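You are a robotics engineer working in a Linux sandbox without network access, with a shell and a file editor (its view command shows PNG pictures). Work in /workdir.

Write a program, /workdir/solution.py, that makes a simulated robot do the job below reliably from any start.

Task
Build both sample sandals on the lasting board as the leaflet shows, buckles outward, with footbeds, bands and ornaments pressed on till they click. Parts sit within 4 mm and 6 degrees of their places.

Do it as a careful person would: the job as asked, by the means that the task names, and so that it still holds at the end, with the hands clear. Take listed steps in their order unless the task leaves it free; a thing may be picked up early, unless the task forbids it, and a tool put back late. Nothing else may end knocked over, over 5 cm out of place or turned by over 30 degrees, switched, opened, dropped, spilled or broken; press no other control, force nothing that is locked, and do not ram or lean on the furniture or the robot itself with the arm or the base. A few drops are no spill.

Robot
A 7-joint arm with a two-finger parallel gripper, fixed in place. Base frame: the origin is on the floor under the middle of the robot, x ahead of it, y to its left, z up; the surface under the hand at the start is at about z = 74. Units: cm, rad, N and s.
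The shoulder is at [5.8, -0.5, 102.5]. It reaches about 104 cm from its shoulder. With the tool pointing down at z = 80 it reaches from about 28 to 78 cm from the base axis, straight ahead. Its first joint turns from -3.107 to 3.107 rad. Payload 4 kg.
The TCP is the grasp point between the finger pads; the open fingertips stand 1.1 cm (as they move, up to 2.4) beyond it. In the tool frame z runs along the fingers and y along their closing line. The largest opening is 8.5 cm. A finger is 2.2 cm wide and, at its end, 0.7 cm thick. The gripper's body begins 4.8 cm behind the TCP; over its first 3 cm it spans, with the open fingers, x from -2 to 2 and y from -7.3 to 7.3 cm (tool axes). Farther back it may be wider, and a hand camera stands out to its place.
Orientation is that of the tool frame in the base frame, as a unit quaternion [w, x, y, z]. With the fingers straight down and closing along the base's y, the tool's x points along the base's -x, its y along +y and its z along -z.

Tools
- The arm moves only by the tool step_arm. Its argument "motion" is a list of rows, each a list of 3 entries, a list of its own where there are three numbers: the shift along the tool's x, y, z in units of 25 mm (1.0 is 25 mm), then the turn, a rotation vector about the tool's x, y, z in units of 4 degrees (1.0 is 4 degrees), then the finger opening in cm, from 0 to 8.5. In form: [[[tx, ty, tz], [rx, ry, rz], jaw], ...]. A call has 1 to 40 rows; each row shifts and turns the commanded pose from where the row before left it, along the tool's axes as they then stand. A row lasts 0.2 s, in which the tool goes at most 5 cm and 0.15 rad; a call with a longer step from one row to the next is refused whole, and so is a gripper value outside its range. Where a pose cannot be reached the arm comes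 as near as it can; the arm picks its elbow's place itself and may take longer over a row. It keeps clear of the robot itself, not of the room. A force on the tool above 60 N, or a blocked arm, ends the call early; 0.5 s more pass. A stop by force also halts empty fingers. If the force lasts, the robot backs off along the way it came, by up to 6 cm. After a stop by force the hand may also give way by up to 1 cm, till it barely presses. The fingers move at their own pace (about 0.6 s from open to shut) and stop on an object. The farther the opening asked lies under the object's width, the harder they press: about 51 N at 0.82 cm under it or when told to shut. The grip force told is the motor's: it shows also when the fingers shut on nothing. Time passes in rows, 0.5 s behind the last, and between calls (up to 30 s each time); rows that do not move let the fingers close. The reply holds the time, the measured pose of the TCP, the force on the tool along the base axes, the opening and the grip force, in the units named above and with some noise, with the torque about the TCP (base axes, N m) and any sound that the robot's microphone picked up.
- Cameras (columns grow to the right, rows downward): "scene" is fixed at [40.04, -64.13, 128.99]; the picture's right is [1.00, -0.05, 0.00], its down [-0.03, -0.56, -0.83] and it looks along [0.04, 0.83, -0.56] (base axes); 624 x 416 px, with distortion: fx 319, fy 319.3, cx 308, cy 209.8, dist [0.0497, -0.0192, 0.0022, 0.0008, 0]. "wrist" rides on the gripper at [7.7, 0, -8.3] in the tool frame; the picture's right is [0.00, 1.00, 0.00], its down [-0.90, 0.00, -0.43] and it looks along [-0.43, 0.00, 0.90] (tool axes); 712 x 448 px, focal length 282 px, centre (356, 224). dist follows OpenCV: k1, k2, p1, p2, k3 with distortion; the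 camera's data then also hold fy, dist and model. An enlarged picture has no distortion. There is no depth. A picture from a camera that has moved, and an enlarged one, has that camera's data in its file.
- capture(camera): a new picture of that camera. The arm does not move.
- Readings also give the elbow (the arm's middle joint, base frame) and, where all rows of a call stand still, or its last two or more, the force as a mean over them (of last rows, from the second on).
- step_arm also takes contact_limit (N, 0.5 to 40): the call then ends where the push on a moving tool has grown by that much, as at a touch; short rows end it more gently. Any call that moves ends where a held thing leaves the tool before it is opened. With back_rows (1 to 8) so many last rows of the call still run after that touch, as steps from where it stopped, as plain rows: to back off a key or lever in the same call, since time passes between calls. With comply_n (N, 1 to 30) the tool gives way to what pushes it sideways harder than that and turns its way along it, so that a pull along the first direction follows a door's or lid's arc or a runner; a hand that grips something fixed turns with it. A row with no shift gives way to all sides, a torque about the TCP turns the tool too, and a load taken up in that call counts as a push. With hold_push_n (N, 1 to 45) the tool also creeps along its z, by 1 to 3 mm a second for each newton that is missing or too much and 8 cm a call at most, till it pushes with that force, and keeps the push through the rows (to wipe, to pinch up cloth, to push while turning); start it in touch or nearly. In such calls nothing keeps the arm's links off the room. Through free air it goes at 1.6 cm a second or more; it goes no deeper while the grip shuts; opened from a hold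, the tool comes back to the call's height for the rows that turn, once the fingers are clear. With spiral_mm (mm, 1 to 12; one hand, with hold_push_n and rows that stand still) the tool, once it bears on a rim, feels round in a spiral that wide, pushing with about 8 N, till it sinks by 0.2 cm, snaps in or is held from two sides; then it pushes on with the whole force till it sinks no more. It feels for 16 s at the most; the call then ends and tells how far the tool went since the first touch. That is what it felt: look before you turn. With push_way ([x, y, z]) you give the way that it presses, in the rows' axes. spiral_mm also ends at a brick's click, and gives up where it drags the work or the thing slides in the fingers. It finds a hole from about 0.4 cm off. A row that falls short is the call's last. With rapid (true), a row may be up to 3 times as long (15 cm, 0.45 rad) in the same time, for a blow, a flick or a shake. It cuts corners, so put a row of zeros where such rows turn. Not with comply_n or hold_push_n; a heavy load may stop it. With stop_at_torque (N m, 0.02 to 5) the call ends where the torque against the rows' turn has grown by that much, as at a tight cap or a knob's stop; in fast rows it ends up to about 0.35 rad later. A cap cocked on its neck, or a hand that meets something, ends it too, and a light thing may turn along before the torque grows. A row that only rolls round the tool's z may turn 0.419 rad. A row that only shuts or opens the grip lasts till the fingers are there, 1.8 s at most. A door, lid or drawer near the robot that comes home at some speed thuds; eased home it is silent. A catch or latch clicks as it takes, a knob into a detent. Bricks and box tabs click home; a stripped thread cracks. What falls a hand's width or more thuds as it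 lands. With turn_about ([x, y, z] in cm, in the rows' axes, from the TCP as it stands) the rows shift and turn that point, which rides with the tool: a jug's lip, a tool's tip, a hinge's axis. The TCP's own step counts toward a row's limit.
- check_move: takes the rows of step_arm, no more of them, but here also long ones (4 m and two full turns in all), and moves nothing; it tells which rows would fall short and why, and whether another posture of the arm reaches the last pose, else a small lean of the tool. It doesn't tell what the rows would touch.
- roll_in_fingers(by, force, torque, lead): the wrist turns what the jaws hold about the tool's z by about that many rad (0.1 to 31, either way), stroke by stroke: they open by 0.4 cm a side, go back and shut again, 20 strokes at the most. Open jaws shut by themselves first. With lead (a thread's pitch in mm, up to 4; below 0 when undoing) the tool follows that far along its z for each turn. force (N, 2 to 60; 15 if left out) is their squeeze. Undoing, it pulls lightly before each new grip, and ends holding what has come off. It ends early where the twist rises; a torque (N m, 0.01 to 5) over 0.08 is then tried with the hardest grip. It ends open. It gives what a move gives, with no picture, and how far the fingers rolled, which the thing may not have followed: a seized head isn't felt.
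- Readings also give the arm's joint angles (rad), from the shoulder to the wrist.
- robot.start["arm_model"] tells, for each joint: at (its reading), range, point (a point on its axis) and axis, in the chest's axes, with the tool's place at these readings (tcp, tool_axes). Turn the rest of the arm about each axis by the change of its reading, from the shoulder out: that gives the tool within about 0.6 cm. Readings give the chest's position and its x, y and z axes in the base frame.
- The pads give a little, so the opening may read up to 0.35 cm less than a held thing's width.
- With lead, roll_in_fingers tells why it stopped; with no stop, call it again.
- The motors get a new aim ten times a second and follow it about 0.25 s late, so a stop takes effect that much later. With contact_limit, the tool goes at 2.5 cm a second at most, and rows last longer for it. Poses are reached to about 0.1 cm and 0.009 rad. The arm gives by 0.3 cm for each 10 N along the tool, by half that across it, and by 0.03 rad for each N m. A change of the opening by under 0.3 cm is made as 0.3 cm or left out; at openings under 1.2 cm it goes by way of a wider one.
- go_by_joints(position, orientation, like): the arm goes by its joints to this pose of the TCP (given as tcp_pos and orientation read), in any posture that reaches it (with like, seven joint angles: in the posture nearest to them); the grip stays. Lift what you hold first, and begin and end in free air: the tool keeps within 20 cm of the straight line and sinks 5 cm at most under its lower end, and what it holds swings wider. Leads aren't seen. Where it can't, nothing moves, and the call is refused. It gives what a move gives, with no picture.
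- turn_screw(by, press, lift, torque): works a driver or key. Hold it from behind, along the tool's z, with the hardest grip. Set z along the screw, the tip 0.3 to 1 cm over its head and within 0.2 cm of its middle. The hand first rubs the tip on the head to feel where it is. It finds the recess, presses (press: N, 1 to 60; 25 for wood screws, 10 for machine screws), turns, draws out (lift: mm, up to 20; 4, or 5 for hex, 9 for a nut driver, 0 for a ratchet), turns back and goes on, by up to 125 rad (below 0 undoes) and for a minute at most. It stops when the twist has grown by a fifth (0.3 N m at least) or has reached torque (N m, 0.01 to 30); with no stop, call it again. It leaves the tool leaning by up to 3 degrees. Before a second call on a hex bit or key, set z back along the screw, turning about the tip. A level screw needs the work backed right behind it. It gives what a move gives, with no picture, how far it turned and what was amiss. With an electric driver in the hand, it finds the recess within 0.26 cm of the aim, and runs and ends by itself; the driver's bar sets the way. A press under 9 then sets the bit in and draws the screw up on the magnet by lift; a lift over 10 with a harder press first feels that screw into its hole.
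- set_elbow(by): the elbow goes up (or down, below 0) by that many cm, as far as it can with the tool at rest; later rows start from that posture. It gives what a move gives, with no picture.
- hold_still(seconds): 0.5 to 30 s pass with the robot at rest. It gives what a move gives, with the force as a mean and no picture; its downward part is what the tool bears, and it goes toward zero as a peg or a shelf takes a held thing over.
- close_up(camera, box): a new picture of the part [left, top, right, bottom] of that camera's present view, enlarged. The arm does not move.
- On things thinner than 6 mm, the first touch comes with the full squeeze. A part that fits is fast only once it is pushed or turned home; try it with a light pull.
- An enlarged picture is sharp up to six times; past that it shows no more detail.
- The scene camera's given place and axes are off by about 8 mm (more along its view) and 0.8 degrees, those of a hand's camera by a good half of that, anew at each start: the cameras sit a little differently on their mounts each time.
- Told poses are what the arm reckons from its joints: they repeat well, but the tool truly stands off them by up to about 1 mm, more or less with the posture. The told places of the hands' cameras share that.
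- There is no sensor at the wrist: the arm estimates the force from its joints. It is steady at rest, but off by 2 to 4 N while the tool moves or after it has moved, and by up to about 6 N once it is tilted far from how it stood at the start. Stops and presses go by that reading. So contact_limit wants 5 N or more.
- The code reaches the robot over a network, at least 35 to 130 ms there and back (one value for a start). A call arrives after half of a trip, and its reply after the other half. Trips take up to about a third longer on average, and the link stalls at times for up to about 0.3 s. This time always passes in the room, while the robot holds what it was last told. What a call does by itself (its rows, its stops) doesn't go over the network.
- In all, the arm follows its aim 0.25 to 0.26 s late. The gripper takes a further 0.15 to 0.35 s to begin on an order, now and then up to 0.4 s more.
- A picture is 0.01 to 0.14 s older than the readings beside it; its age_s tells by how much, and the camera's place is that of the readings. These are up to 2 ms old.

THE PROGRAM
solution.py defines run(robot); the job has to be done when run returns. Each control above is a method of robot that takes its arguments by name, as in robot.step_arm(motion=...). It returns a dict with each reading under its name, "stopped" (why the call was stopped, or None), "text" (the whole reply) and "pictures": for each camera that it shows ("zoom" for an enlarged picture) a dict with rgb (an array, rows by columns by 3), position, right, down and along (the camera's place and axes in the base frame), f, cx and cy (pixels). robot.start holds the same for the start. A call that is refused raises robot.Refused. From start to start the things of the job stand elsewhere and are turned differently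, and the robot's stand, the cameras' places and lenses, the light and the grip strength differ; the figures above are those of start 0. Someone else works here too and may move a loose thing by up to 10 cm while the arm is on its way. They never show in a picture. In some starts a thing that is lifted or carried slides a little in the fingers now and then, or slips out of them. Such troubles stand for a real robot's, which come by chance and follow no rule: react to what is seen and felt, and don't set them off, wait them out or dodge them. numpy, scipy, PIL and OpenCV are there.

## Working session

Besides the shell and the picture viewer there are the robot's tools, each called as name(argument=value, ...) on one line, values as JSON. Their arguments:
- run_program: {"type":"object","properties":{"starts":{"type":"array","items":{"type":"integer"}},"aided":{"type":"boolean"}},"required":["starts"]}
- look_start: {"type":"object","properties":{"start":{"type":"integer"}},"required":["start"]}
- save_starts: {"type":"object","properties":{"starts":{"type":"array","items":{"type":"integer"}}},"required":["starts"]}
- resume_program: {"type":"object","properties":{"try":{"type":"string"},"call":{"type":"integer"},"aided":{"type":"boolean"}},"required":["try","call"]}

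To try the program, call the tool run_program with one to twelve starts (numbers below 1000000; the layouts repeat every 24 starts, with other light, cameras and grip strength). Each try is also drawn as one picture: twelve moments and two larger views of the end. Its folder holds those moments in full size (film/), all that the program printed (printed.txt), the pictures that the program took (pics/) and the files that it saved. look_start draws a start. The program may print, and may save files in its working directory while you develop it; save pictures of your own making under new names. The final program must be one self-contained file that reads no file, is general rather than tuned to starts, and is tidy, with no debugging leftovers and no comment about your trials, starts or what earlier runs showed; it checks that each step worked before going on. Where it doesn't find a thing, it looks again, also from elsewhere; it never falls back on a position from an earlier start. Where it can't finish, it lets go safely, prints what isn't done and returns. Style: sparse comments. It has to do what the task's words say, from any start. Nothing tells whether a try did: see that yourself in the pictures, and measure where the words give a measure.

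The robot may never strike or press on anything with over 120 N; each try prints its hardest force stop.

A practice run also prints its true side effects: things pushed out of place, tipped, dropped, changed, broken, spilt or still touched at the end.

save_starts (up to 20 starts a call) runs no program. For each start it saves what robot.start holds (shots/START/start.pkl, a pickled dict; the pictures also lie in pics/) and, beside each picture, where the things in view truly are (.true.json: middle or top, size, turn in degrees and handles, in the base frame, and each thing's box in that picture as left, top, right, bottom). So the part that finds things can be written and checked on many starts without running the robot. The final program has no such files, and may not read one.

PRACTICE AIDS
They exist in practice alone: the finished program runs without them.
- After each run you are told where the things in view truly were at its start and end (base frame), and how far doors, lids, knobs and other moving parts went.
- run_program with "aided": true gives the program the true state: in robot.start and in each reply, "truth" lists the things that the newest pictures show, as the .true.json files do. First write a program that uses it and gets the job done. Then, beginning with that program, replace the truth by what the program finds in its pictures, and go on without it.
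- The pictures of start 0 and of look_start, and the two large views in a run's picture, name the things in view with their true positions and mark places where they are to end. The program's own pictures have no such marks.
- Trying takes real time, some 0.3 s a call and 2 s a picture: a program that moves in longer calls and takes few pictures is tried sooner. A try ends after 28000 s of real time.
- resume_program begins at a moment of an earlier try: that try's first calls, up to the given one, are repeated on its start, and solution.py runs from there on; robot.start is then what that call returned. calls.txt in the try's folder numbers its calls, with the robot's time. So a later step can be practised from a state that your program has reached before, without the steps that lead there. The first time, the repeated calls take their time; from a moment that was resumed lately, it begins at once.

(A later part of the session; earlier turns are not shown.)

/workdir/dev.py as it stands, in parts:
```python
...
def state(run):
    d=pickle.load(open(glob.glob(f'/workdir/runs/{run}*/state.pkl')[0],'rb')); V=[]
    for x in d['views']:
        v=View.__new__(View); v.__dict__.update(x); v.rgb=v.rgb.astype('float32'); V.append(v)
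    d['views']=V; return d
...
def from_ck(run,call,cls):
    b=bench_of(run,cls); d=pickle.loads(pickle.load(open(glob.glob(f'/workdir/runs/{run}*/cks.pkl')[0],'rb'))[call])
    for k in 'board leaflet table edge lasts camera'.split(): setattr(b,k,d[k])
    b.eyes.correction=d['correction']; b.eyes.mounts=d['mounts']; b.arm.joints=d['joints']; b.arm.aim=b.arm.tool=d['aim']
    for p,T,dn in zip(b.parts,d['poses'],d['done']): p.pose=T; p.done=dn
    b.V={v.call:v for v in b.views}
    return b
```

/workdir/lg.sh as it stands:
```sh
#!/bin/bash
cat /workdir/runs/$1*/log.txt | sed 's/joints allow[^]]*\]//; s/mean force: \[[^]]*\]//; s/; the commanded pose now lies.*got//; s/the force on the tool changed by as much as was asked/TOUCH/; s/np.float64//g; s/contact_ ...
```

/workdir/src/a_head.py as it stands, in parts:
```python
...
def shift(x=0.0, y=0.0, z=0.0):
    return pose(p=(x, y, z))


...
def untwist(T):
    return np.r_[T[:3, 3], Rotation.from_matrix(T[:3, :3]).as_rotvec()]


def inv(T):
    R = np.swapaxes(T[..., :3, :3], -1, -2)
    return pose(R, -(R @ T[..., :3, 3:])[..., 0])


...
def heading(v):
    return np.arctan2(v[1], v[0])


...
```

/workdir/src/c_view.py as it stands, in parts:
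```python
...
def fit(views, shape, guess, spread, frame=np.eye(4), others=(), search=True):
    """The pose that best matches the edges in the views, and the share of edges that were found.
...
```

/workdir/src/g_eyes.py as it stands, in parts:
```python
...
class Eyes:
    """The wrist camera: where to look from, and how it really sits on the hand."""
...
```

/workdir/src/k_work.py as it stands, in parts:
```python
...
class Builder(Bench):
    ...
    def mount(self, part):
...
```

```bash
cd /workdir; cat > tmp/q5.py <<'E'
exec(open('/workdir/dev.py').read())
r='023_start3'; b=from_ck(r,419,Builder); p=b.parts[11]; F=b.parts[5]
ks=np.flatnonzero(np.linalg.norm(p.grasps[:,:3,3]*[1,1,1]-[1.32,0,2.99],axis=1)<0.02)
oth=[(q.shape,q.pose) for q in b.parts if q.done and q is not F and q is not p]
for call in (361,372,381,391,400,410,419):
    v=b.V[call]
    if call<419: T,s=max((fit([v],p.shape,v.tool@inv(p.grasps[k]),[.3,.2,.2,.03,.03,.03],p.grasps[k]@shift(z=1.5)) for k in ks),key=lambda f:f[1])
    else: T=p.pose
    B,s=fit([v],F.shape,F.pose,[.5,.5,.1,.005,.005,.02],p.seat,oth)
    print(call,'tool',v.tool[:3,3],'toolY',v.tool[:3,1],'band',T[:3,3],'in tool',(inv(v.tool)@T)[:3,3],'seat',(B@p.seat)[:3,3])
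E
python tmp/q5.py;  ./lg.sh 023_start3 | awk '{n=substr($1,2)+0; if(n>=417&&n<=419)print}' | cut -c1-170; grep -h -A3 age runs/023_start3/pics/07[5-6]*.json | head; ls runs/023_start3/pics | tail -3
```

```text
361 tool [ 33.35  -51.885  85.964] toolY [ 1.    -0.006  0.001] band [ 33.307 -53.249  83.003] in tool [ 1.184 -0.04   3.037] seat [ 33.26  -50.233  77.881]
372 tool [ 33.53  -51.754  85.884] toolY [ 1.     0.001 -0.007] band [ 33.454 -53.113  82.978] in tool [ 1.147 -0.056  2.997] seat [ 33.296 -50.246  77.868]
381 tool [ 33.526 -51.815  85.803] toolY [ 1.     0.004 -0.008] band [ 33.455 -53.187  82.903] in tool [ 1.147 -0.055  2.997] seat [ 33.282 -50.264  77.855]
391 tool [ 33.546 -51.846  85.811] toolY [ 1.     0.005 -0.01 ] band [ 33.469 -53.209  82.906] in tool [ 1.149 -0.054  2.996] seat [ 33.303 -50.286  77.867]
400 tool [ 33.52  -51.887  85.855] toolY [ 1.     0.005 -0.008] band [ 33.451 -53.243  82.945] in tool [ 1.155 -0.053  2.996] seat [ 33.319 -50.319  77.882]
410 tool [ 33.578 -51.949  85.882] toolY [ 1.     0.005 -0.006] band [ 33.512 -53.311  82.967] in tool [ 1.158 -0.054  3.002] seat [ 33.304 -50.303  77.864]
419 tool [ 33.349 -48.839  87.13 ] toolY [ 1.     0.001 -0.006] band [ 33.261 -50.25   77.768] in tool [ 5.756 -0.034  7.518] seat [ 33.301 -50.323  77.85 ]
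[417]  s 3  [33.17, -48.99, 80.65] F [-0.9, 0.2, -3.1] gap 7.56 0.1   
[418]  s 4  [33.22, -48.92, 87.16] F [-0.9, -1.1, -1.4] gap 7.56 0.0  
[419] view 76
[419] inspect [0.06 -0.14 -0.16 | -0.0 -0.4 179.8] 0.55
[419] inspect [-0.05 -0.04 -0.10 | 0.0 -0.1 180.0] 0.98
[419] miss 0.07 0.1 True
[419] CHECKPOINT right toe band
[419] advance left concho (18.91,-39.66,74.00 y89.8 t0.0) direct 0.0 here 0.0 final 0.0
[419] pick [0.   0.   2.58] width 2.4 lean -0.0
{"position": [44.84, -68.3, 92.02], "right": [-0.998, 0.0639, -0.0017], "down": [0.0602, 0.9463, 0.3177], "along": [0.0219, 0.3169, -0.9482], "f": 358.5, "cx": 350.3, "cy": 204.9, "age_s": 0.037}
710_zoom.png
713_zoom.json
713_zoom.png
```

```bash
cd /workdir; cat > tmp/q5.py <<'E'
exec(open('/workdir/dev.py').read())
for r in ('023_start3','023_start1'):
    d=state(r); M=d['mounts'][1:]; V=d['views']; e=Eyes.__new__(Eyes); e.mounts=d['mounts']; m=e.mount(); print(r,m[:3,3],len(M),len(V))
    for v,k in list(zip(V,M))[:80:3]:
        tool=v.told@inv(k); dev=untwist(k@inv(m))
        print(v.call,'tool',tool[:3,3].round(0),'yaw%5d'%np.degrees(heading(tool[:,0])),'lean%4d'%np.degrees(np.arctan2(tool[2,0],-tool[2,2])),'dev tool',(k[:3,3]-m[:3,3]).round(2),'world',(tool[:3,:3]@(k[:3,3]-m[:3,3])).round(2),np.degrees(dev[3:]).round(2))
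E
python tmp/q5.py
```

```text
023_start3 [ 7.666 -0.062 -8.25 ] 168 168
3 tool [ 14. -57. 113.] yaw  -90 lean   9 dev tool [-0.03 -0.05 -0.02] world [0.05 0.03 0.01] [0.02 0.   0.  ]
9 tool [ 43. -44. 105.] yaw  -15 lean  39 dev tool [ 0.04 -0.01  0.04] world [ 0.06 -0.   -0.01] [-0.02  0.09 -0.06]
16 tool [ 36. -57.  92.] yaw -179 lean  19 dev tool [-0.09  0.07  0.02] world [ 0.08  0.07 -0.05] [-0.03 -0.1   0.  ]
24 tool [ 11. -50.  93.] yaw   75 lean  10 dev tool [0.1  0.15 0.04] world [ 0.17  0.06 -0.02] [-0.09  0.04 -0.01]
30 tool [-22. -45.  93.] yaw   14 lean  10 dev tool [0.09 0.06 0.03] world [ 0.11 -0.03 -0.01] [ 0.02  0.07 -0.07]
37 tool [ 51. -36.  91.] yaw   45 lean  29 dev tool [0.07 0.1  0.06] world [ 0.13 -0.01 -0.02] [-0.04  0.04  0.06]
45 tool [  9. -63.  83.] yaw  -86 lean   0 dev tool [-0.02 -0.06 -0.02] world [0.05 0.02 0.02] [0.03 0.05 0.02]
60 tool [ 45. -62.  83.] yaw  -93 lean   7 dev tool [-0.01 -0.02 -0.02] world [0.03 0.01 0.02] [ 0.07 -0.1   0.  ]
75 tool [ 58. -65.  81.] yaw  -51 lean  20 dev tool [ 0.01 -0.04  0.03] world [ 0.04  0.   -0.03] [ 0.01 -0.02  0.05]
92 tool [ 30. -60.  83.] yaw  -88 lean  14 dev tool [-0.03 -0.04 -0.  ] world [ 0.04  0.03 -0.  ] [ 0.05 -0.02 -0.01]
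107 tool [ 26. -60.  83.] yaw  -91 lean   0 dev tool [ 0.   -0.06 -0.06] world [ 0.06 -0.    0.06] [0.06 0.03 0.08]
127 tool [-12. -70.  83.] yaw  -72 lean   6 dev tool [-0.02 -0.05 -0.01] world [0.05 0.03 0.01] [-0.01 -0.01 -0.12]
146 tool [ 73. -62.  80.] yaw  -42 lean  60 dev tool [-0.04 -0.06  0.03] world [ 0.04  0.04 -0.05] [-0.12  0.01  0.06]
161 tool [ 48. -39. 100.] yaw  -44 lean  40 dev tool [-0.02  0.02  0.03] world [-0.01 -0.02 -0.04] [0.04 0.04 0.04]
175 tool [ 60. -47.  83.] yaw  101 lean  -7 dev tool [ 0.05  0.14 -0.01] world [0.13 0.07 0.01] [-0.1   0.07  0.04]
195 tool [-16. -45.  83.] yaw  -55 lean   3 dev tool [ 0.01 -0.05  0.03] world [ 0.05  0.02 -0.03] [-0.04  0.06 -0.05]
209 tool [-11. -46.  83.] yaw  -45 lean  43 dev tool [ 0.02 -0.03  0.02] world [ 0.04 -0.   -0.  ] [-0.04  0.08  0.06]
233 tool [ 23. -55.  85.] yaw  -90 lean   1 dev tool [-0.03  0.    0.  ] world [-0.    0.03 -0.  ] [ 0.07  0.01 -0.12]
255 tool [ 34. -60.  85.] yaw   89 lean -41 dev tool [ 0.08  0.14 -0.03] world [ 0.14  0.08 -0.03] [-0.15 -0.02  0.01]
274 tool [ 56. -43. 105.] yaw  -44 lean  19 dev tool [ 0.01 -0.03  0.01] world [ 0.03  0.01 -0.01] [0.04 0.08 0.01]
286 tool [ 23. -54.  85.] yaw   90 lean -37 dev tool [ 0.09  0.17 -0.02] world [ 0.17  0.09 -0.04] [-0.05  0.03  0.1 ]
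311 tool [ -5. -42.  83.] yaw  -89 lean -44 dev tool [ 0.04 -0.02 -0.  ] world [ 0.02 -0.03 -0.02] [ 0.03  0.03 -0.02]
333 tool [ 12. -45.  83.] yaw   66 lean  -1 dev tool [ 0.12  0.14 -0.02] world [0.18 0.05 0.02] [-0.11  0.05  0.05]
352 tool [ 67. -37.  83.] yaw  -14 lean  43 dev tool [-0.01  0.02  0.03] world [ 0.01 -0.03 -0.03] [-0.02  0.06 -0.03]
381 tool [ 33. -52.  86.] yaw   90 lean -46 dev tool [ 0.13  0.15 -0.04] world [ 0.15  0.12 -0.07] [-0.1  -0.    0.05]
410 tool [ 33. -52.  86.] yaw   90 lean -46 dev tool [ 0.11  0.17 -0.02] world [ 0.17  0.09 -0.06] [-0.09  0.03  0.05]
428 tool [ 21. -56.  89.] yaw  -45 lean   0 dev tool [ 0.06 -0.02  0.01] world [ 0.06 -0.03 -0.01] [-0.03 -0.02 -0.09]
023_start1 [ 7.696 -0.064 -8.243] 81 81
3 tool [ 48.  30. 111.] yaw   30 lean  19 dev tool [0.01 0.   0.  ] world [0.01 0.01 0.  ] [-0.01  0.09  0.01]
9 tool [ 56.  47. 111.] yaw   44 lean  30 dev tool [0.02 0.02 0.01] world [0.03 0.01 0.  ] [ 0.02 -0.01 -0.05]
15 tool [68. 19. 93.] yaw  -89 lean  10 dev tool [-0.08  0.09 -0.03] world [-0.09  0.08  0.02] [ 0.03 -0.12  0.05]
21 tool [60. 30. 94.] yaw  150 lean   0 dev tool [ 0.06  0.14 -0.02] world [0.02 0.15 0.02] [-0.13 -0.17  0.01]
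27 tool [46. 48. 92.] yaw  149 lean   9 dev tool [ 0.01  0.15 -0.02] world [0.08 0.13 0.02] [-0.21  0.02 -0.01]
34 tool [ 52. -23.  90.] yaw  104 lean  30 dev tool [0.02 0.09 0.02] world [ 0.08  0.05 -0.01] [-0.05  0.02 -0.03]
41 tool [71. -5. 83.] yaw    3 lean   0 dev tool [-0.03  0.04 -0.03] world [-0.03 -0.05  0.03] [ 0.11 -0.03  0.08]
56 tool [73. 30. 83.] yaw    0 lean   6 dev tool [-0.02 -0.04 -0.07] world [-0.03  0.04  0.07] [ 0.    0.1  -0.01]
71 tool [66. 42. 83.] yaw  175 lean  -7 dev tool [-0.01  0.15 -0.02] world [0.02 0.14 0.02] [-0.09 -0.05 -0.06]
99 tool [72. 15. 83.] yaw    1 lean  -7 dev tool [-0.04 -0.02 -0.02] world [-0.04  0.01  0.02] [ 0.15  0.05 -0.03]
122 tool [ 69. -17.  83.] yaw   -7 lean   0 dev tool [-0.05 -0.03 -0.03] world [-0.05  0.04  0.03] [0.05 0.06 0.02]
137 tool [ 74. -31.  83.] yaw   14 lean  14 dev tool [ 0.01 -0.01  0.01] world [ 0.    0.02 -0.01] [0.05 0.01 0.03]
156 tool [69. 59. 81.] yaw   43 lean  26 dev tool [0.01 0.03 0.01] world [ 0.03 -0.02 -0.01] [-0.05  0.06  0.02]
175 tool [ 58.  34. 105.] yaw   44 lean  29 dev tool [0.02 0.01 0.04] world [ 0.03  0.02 -0.02] [ 0.03 -0.02 -0.09]
196 tool [70. 19. 86.] yaw   -1 lean  14 dev tool [-0.02 -0.01 -0.  ] world [-0.02  0.01 -0.  ] [ 0.03  0.04 -0.06]
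219 tool [67.  8. 87.] yaw    0 lean  50 dev tool [-0.06 -0.01 -0.02] world [-0.05  0.01 -0.04] [ 0.05 -0.    0.02]
238 tool [38. 52. 83.] yaw -179 lean -39 dev tool [0.06 0.12 0.01] world [-0.04  0.12 -0.04] [-0.05 -0.16 -0.01]
262 tool [52. 59. 83.] yaw  -77 lean -16 dev tool [-0.05  0.04  0.02] world [-0.05  0.04 -0.01] [ 0.05 -0.12 -0.  ]
286 tool [60.  8. 85.] yaw    0 lean  46 dev tool [-0.04 -0.07 -0.03] world [-0.05  0.07 -0.01] [-0.07 -0.02 -0.05]
309 tool [ 59. -18.  80.] yaw   75 lean  52 dev tool [-0.    0.06  0.05] world [ 0.07  0.02 -0.03] [-0.06 -0.04 -0.05]
339 tool [63. 19. 87.] yaw    0 lean  50 dev tool [-0.05 -0.04 -0.01] world [-0.04  0.04 -0.03] [-0.14 -0.05  0.04]
358 tool [60.  8. 87.] yaw    0 lean  -1 dev tool [ 0.01 -0.   -0.04] world [0.01 0.   0.04] [ 0.06 -0.01  0.05]
376 tool [49. 46. 83.] yaw    0 lean  51 dev tool [-0.05 -0.   -0.04] world [-0.06  0.   -0.02] [-0.01  0.09  0.07]
399 tool [ 41. -14.  83.] yaw  -64 lean   0 dev tool [-0.1   0.   -0.01] world [-0.04  0.09  0.01] [ 0.03 -0.05 -0.1 ]
416 tool [54. 33. 83.] yaw   30 lean   0 dev tool [ 0.01 -0.01  0.  ] world [ 0.01  0.02 -0.  ] [0.04 0.05 0.02]
433 tool [40. 41. 83.] yaw   39 lean   0 dev tool [0.03 0.01 0.01] world [ 0.03  0.01 -0.01] [0.04 0.01 0.04]
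453 tool [50. 23. 83.] yaw   33 lean   0 dev tool [ 0.07  0.02 -0.03] world [0.07 0.02 0.03] [0.04 0.01 0.01]
```

```bash
cd /workdir && ls && wc -l src/*.py && cat build.sh
```

```text
build.sh
dev.py
dev_fit.py
dev_img.py
dev_kin.py
lg.sh
lib0.py
mont.py
pics
resume.py
runs
shots
sl.sh
solution.py
src
start0
tmp
   72 src/a_head.py
  113 src/b_shapes.py
  173 src/c_view.py
  196 src/d_parts.py
  118 src/e_arm.py
  155 src/f_room.py
   85 src/g_eyes.py
  168 src/h_find.py
  206 src/i_bench.py
  163 src/j_plan.py
  285 src/k_work.py
 1734 total
#!/bin/bash
# build.sh [extra files...]: concatenates src/*.py (+ extras) into solution.py
cd /workdir; cat src/*.py "$@" > solution.py; python3 -c "import ast;ast.parse(open('/workdir/solution.py').read())"; wc -l solution.py
```

```bash
cd /workdir && cat src/a_head.py src/b_shapes.py src/c_view.py
```

```text
"""Builds the two sample sandals on the lasting board. Units: cm, rad, N."""
import contextlib
import copy
import functools
import itertools

import cv2
import numpy as np
from scipy.optimize import least_squares
from scipy.sparse.csgraph import dijkstra
from scipy.spatial import KDTree
from scipy.spatial.transform import Rotation

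X, Y, Z = np.eye(3)
TABLE = 74.0


def turn(axis, angle):
    vectors = np.multiply.outer(angle, axis)
    return Rotation.from_rotvec(vectors.reshape(-1, 3)).as_matrix().reshape(np.shape(angle) + (3, 3))


def pose(R=np.eye(3), p=(0, 0, 0)):
    T = np.zeros(np.broadcast_shapes(np.shape(R)[:-2], np.shape(p)[:-1]) + (4, 4))
    T[..., :3, :3], T[..., :3, 3], T[..., 3, 3] = R, p, 1
    return T


def shift(x=0.0, y=0.0, z=0.0):
    return pose(p=(x, y, z))


def planar(x, y, yaw, z=TABLE):
    return pose(turn(Z, yaw), (x, y, z))


def twist(v):
    return pose(Rotation.from_rotvec(v[3:]).as_matrix(), v[:3])


def untwist(T):
    return np.r_[T[:3, 3], Rotation.from_matrix(T[:3, :3]).as_rotvec()]


def inv(T):
    R = np.swapaxes(T[..., :3, :3], -1, -2)
    return pose(R, -(R @ T[..., :3, 3:])[..., 0])


def apply(T, points):
    return points @ T[:3, :3].T + T[:3, 3]


def unit(v):
    return v / (np.linalg.norm(v, axis=-1, keepdims=True) + 1e-12)


def heading(v):
    return np.arctan2(v[1], v[0])


def apart(A, B):
    v = untwist(inv(A) @ B)
    return np.linalg.norm(v[:3]), np.linalg.norm(v[3:])


def grid(*axes):
    return np.stack(np.meshgrid(*axes, indexing='ij'), -1).reshape(-1, len(axes))


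class Trouble(Exception):
    """A step did not work."""


# ---------------------------------------------------------------- shapes

class Shape:
    """Edge samples and solids of a thing, in its own frame."""

    def __init__(self):
        self.points = self.tangents = self.faces_a = self.faces_b = np.zeros((0, 3))
        self.smooth = np.zeros(0, bool)
        self.marks = np.zeros(0, bool)
        self.solids = []
        self.hulls = []

    def add_edges(self, points, tangents, face_a, face_b, smooth=False, mark=False):
        def more(old, new):
            return np.concatenate([old, np.broadcast_to(new, (len(points),) + old.shape[1:])])
        self.points, self.tangents = more(self.points, points), more(self.tangents, tangents)
        self.faces_a, self.faces_b = more(self.faces_a, face_a), more(self.faces_b, face_b)
        self.smooth, self.marks = more(self.smooth, smooth), more(self.marks, mark)

    def add_mark(self, outline, z, step):
        """A drawn line, or the rim of a hole, on a top face."""
        points, tangents = resample(outline, step)
        self.add_edges(points + z * Z, tangents, Z, Z, mark=True)

    def add_prism(self, outline, low, high, step, frame=np.eye(4), mark=False):
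        R = frame[:3, :3]
        points, tangents = resample(outline, step)
        outward = np.cross(tangents, Z)
        for z, face in ((low, -Z), (high, Z)):
            self.add_edges(apply(frame, points + z * Z), tangents @ R.T, R @ face, outward @ R.T, mark=mark)
        corners = np.c_[outline, np.zeros(len(outline))]
        after = np.cross(unit(np.roll(corners, -1, 0) - corners), Z)
        before = np.roll(after, 1, 0)
        bend = np.cross(before, after)[:, 2]
        keep = bend > 1e-3
        count = int(np.ceil((high - low) / step))
        for z in low + (np.arange(count) + 0.5) * (high - low) / count:
            self.add_edges(apply(frame, corners[keep] + z * Z), R @ Z, before[keep] @ R.T, after[keep] @ R.T,
                           smooth=bend[keep] < 0.9, mark=mark)
        origin = outline.min(0) - 0.1
        raster = np.zeros(tuple(np.ceil((outline.max(0) + 0.1 - origin) * 50).astype(int)[::-1]), np.uint8)
        cv2.fillPoly(raster, [np.round((outline - origin) * 50 - 0.5).astype(np.int32)], 1)
        self.solids.append((inv(frame), origin, cv2.erode(raster, np.ones((3, 3))), low, high))
        self.hulls.append([apply(frame, corners + z * Z) for z in (low, high)])

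    def squeezed(self, held, share):
        """The shape as it looks when the fingers have squeezed it to a share of its width."""
        squeeze = inv(held) @ np.diag([1, share, 1, 1]) @ held
        shape = copy.copy(self)
        shape.points, shape.tangents = apply(squeeze, self.points), self.tangents @ squeeze[:3, :3].T
        shape.solids = [(frame @ np.linalg.inv(squeeze), *rest) for frame, *rest in self.solids]
        return shape

    def contains(self, points):
        inside = np.zeros(points.shape[:-1], bool)
        for frame, origin, raster, low, high in self.solids:
            q = apply(frame, points)
            cell = np.clip(((q[..., :2] - origin) * 50).astype(int), 0, np.array(raster.shape[::-1]) - 1)
            inside |= (raster[cell[..., 1], cell[..., 0]] > 0) & (q[..., 2] > low + 0.02) & (q[..., 2] < high - 0.02)
        return inside


def resample(outline, step):
    ring = np.c_[np.vstack([outline, outline[:1]]), np.zeros(len(outline) + 1)]
    run = np.r_[0, np.cumsum(np.linalg.norm(np.diff(ring, axis=0), axis=1))]
    count = max(8, int(run[-1] / step))
    at = (np.arange(count) + 0.5) * run[-1] / count
    side = np.searchsorted(run, at) - 1
    tangents = unit(ring[side + 1] - ring[side])
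    return ring[side] + tangents * (at - run[side])[:, None], tangents


def circle(radius, x=0.0, y=0.0, count=32):
    angle = np.arange(count) * 2 * np.pi / count
    return np.c_[x + radius * np.cos(angle), y + radius * np.sin(angle)]


def rectangle(length, width, x=0.0, y=0.0):
    return np.array([[-1, -1], [1, -1], [1, 1], [-1, 1]]) * [length / 2, width / 2] + [x, y]


def rounded(length, width, radius):
    angle = np.linspace(0, np.pi / 2, 6)
    middles = rectangle(length - 2 * radius, width - 2 * radius)
    return np.vstack([middle + radius * np.c_[np.cos(angle + start), np.sin(angle + start)]
                      for middle, start in zip(middles, np.pi / 2 * np.arange(2, 6))])


def grown(outline, by):
    along = unit(np.roll(outline, -1, 0) - np.roll(outline, 1, 0))
    return outline + by * np.c_[along[:, 1], -along[:, 0]]


def sided(outline, side):
    return outline if side > 0 else outline[::-1] * [1, -1]


def hull_of(points):
    return cv2.convexHull(points[:, :2].astype(np.float32))[:, 0].astype(float)


def drawn(outlines, shape):
    image = np.zeros(shape, np.uint8)
    for outline in outlines:
        cv2.fillPoly(image, [(outline * 16 + 0.5).astype(np.int32)], 1, shift=4)
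    return image


def swollen(mask, radius):
    size = 2 * int(round(radius)) + 1
    return cv2.dilate(mask.astype(np.uint8), cv2.getStructuringElement(cv2.MORPH_ELLIPSE, (size, size))) > 0


# ---------------------------------------------------------------- seeing

def fingertip(gap):
    """How far the fingertips stand beyond the TCP."""
    return np.sqrt(5.7 ** 2 - (gap / 2 - 0.54) ** 2) - 3.23


def hand_boxes(gap):
    """Middles and half sizes of fingers, links and palm, in the tool frame."""
    tip, boxes = fingertip(gap), [[0, 0, -8.7, 2.0, 3.8, 3.4], [0, 0, -8.3, 1.3, 5.9 + gap / 6, 2.7]]
    for side in (-1, 1):
        boxes += [[0, side * (gap / 2 + 0.37), tip - 0.7, 1.1, 0.37, 0.7],
                  [0, side * (gap / 2 + 0.67), tip - 2.7, 1.1, 0.67, 1.3],
                  [0, side * (gap / 2 + 1.5), tip - 5.6, 2.0, 1.6, 1.7]]
    return np.array(boxes)


def behind_hand(eye, points, gap):
    rays = points - eye + 1e-9
    hidden = np.zeros(points.shape[:-1], bool)
    for box in hand_boxes(gap):
        a, b = ((box[:3] + s * (box[3:] + 0.15) - eye) / rays for s in (-1, 1))
        enter, leave = np.minimum(a, b).max(-1), np.maximum(a, b).min(-1)
        hidden |= (enter < leave) & (leave > 0) & (enter < 1)
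    return hidden


def told_camera(picture):
    u, _, vt = np.linalg.svd(np.column_stack([picture['right'], picture['down'], picture['along']]))
    return pose(u @ vt, picture['position'])


class View:
    """A picture of the wrist camera."""

    def __init__(self, picture, tool, correction, gap):
        self.told, self.tool, self.gap = told_camera(picture), tool, gap
        self.camera = self.told @ correction
        self.f, self.centre = picture['f'], np.array([picture['cx'], picture['cy']], float)
        self.rgb = cv2.GaussianBlur(np.asarray(picture['rgb'], np.float32), (0, 0), 0.7)
        self.size = np.array(self.rgb.shape[1::-1])

    def project(self, points, camera=None):
        camera = self.camera if camera is None else camera
        q = (points - camera[:3, 3]) @ camera[:3, :3]
        return self.f * q[..., :2] / np.maximum(q[..., 2:], 0.1) + self.centre

    def sample(self, pixels, image=None):
        at = (pixels - 0.5).astype(np.float32)
        return cv2.remap(self.rgb if image is None else image, at[..., 0], at[..., 1], cv2.INTER_LINEAR,
                         borderMode=cv2.BORDER_REPLICATE)

    def shows(self, points):
        """Which points are in the picture and not behind the hand."""
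        pixels = self.project(points)
        to_tool = inv(self.tool)
        return (((pixels > 4) & (pixels < self.size - 4)).all(-1)
                & ~behind_hand(apply(to_tool, self.camera[:3, 3]), apply(to_tool, points), self.gap))

    def visible_edges(self, shape, T, others=()):
        eye = apply(inv(T), self.camera[:3, 3]) - shape.points
        front_a, front_b = (shape.faces_a * eye).sum(1) > 0, (shape.faces_b * eye).sum(1) > 0
        index = np.flatnonzero(np.where(shape.smooth, front_a != front_b, front_a | front_b))
        points = apply(T, shape.points[index])
        shown = self.shows(points)
        index, points = index[shown], points[shown]
        rays = points[:, None] + unit(self.camera[:3, 3] - points)[:, None] * np.arange(0.1, 8, 0.12)[:, None]
        hidden = np.zeros(len(index), bool)
        for solid, place in [(shape, T), *others]:
            hidden |= solid.contains(apply(inv(place), rays)).any(1)
        return index[~hidden]


class Edges:
    """What a view shows across each visible edge sample of a shape near the pose T."""

    def __init__(self, view, shape, T, reach, others=()):
        self.view, self.index = view, view.visible_edges(shape, T, others)
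        if len(self.index) < 12:
            raise Trouble('too little of the thing is in view')
        self.points, self.marks = shape.points[self.index], shape.marks[self.index]
        world = apply(T, self.points)
        self.pixels = view.project(world)
        along = unit(view.project(world + 0.01 * shape.tangents[self.index] @ T[:3, :3].T) - self.pixels)
        self.normals = np.c_[along[:, 1], -along[:, 0]]
        self.scale = view.f / np.linalg.norm(world.mean(0) - view.camera[:3, 3])
        half = int(np.ceil(reach * self.scale)) + 4
        self.offsets = np.arange(-half, half + 0.1, 0.5)
        line = self.pixels[:, None] + self.offsets[:, None] * self.normals[:, None]
        colour = sum(view.sample(line + s * along[:, None]) for s in (-1.5, 0, 1.5)) / 3
        self.slope = np.linalg.norm(np.gradient(colour, 0.5, axis=1), axis=2)
        light = cv2.blur(colour.mean(2), (9, 1)) + 30
        self.strength = self.slope / light
        s = self.strength
        self.peaks = np.zeros(s.shape, bool)
        self.peaks[:, 1:-1] = ((self.slope[:, 1:-1] >= self.slope[:, :-2]) & (self.slope[:, 1:-1] > self.slope[:, 2:])
                               & (s[:, 1:-1] > 0.035) & (self.slope[:, 1:-1] > 2.5))

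    def moved(self, T, camera=None):
        """How far each sample lies across its edge at another pose, in pixels."""
        return ((self.view.project(apply(T, self.points), camera) - self.pixels) * self.normals).sum(1)

    def scores(self, moves, blur):
        """Support by the picture for each row of moves."""
        ridge = np.where(self.peaks, self.strength / (self.strength + 0.06), 0).astype(np.float32)
        ridge = cv2.dilate(ridge, np.ones((1, 2 * int(blur * self.scale) + 1)))
        ridge = cv2.GaussianBlur(ridge, (0, 1), max(1.5, blur * self.scale), sigmaY=0.01)
        column = np.clip(np.round(2 * (moves - self.offsets[0])).astype(np.int32), 0, len(self.offsets) - 1)
        return ridge[np.arange(len(ridge)), column].sum(-1)

    def found(self, expected, spread):
        """The likeliest edge on each line, and its weight."""
        weight = self.strength / (self.strength + 0.15) * self.peaks
        weight = weight * np.exp(-0.5 * ((self.offsets - expected[:, None]) / spread) ** 2)
        row, j = np.arange(len(weight)), np.clip(weight.argmax(1), 1, len(self.offsets) - 2)
        a, b, c = (self.slope[row, j + k] for k in (-1, 0, 1))
        fine = np.clip((a - c) / (2 * (a - 2 * b + c) - 1e-6), -1, 1)
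        return self.offsets[j] + 0.5 * fine, weight[row, j]


def derivative(function, count):
    zero = function(np.zeros(count))
    return np.column_stack([(function(step) - zero) * 1e4 for step in np.eye(count) * 1e-4])


def fit(views, shape, guess, spread, frame=np.eye(4), others=(), search=True):
    """The pose that best matches the edges in the views, and the share of edges that were found.

    spread: how far the guess may be off along and about the axes of frame (given in the shape's axes).
    """
    spread, back = np.asarray(spread, float), inv(frame)
    lever = np.linalg.norm(apply(back, shape.points), axis=1).max()
    size = spread * [1, 1, 1, lever, lever, lever]
    free = np.argsort(-size)[:3]

    def at(v):
        return guess @ frame @ twist(v) @ back

    def slopes(edges, v):
        return derivative(lambda d: edges.moved(at(v + d)), 6)

    v = np.zeros(6)
    for share in (1.0, 0.25) if search else ():
        seen = [Edges(view, shape, at(v), share * size[free].sum(), others) for view in views]
        step = max(share * size.max() / 8, 0.03)
        trials = np.zeros((1, 6)) + grid(*(np.linspace(-1, 1, 2 * int(np.ceil(share * size[k] / step)) + 1)
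                                           * share * spread[k] for k in free)) @ np.eye(6)[free]
        score = sum(e.scores(trials.astype(np.float32) @ slopes(e, v).T.astype(np.float32), step) for e in seen)
        v = v + trials[np.argmax(score * (1 - 0.03 * (((v + trials) / spread) ** 2).sum(1)))]
    for reach in (0.12, 0.05):
        seen = [Edges(view, shape, at(v), 3 * reach, others) for view in views]
        for _ in range(5):
            H, g = np.diag(4 / spread ** 2), -4 * v / spread ** 2
            for e in seen:
                J, now = slopes(e, v), e.moved(at(v))
                target, weight = e.found(now, max(1.2, 0.6 * reach * e.scale))
                weight = weight / (1 + (target - now) ** 2) * 0.3
                H, g = H + J.T @ (J * weight[:, None]), g + J.T @ (weight * (target - now))
            v = v + np.linalg.solve(H, g)
    return at(v), support(views, shape, at(v), others)


def support(views, shape, T, others=(), marks=None):
    hits = []
    for view in views:
        e = Edges(view, shape, T, 0.1, others)
        target, weight = e.found(np.zeros(len(e.index)), 1.5)
        hit = (np.abs(target) < max(1.2, 0.04 * e.scale)) & (weight > 0.03)
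        hits.append(hit if marks is None else hit[e.marks == marks])
    hits = np.concatenate(hits)
    return hits.sum() / max(len(hits), 6)
```

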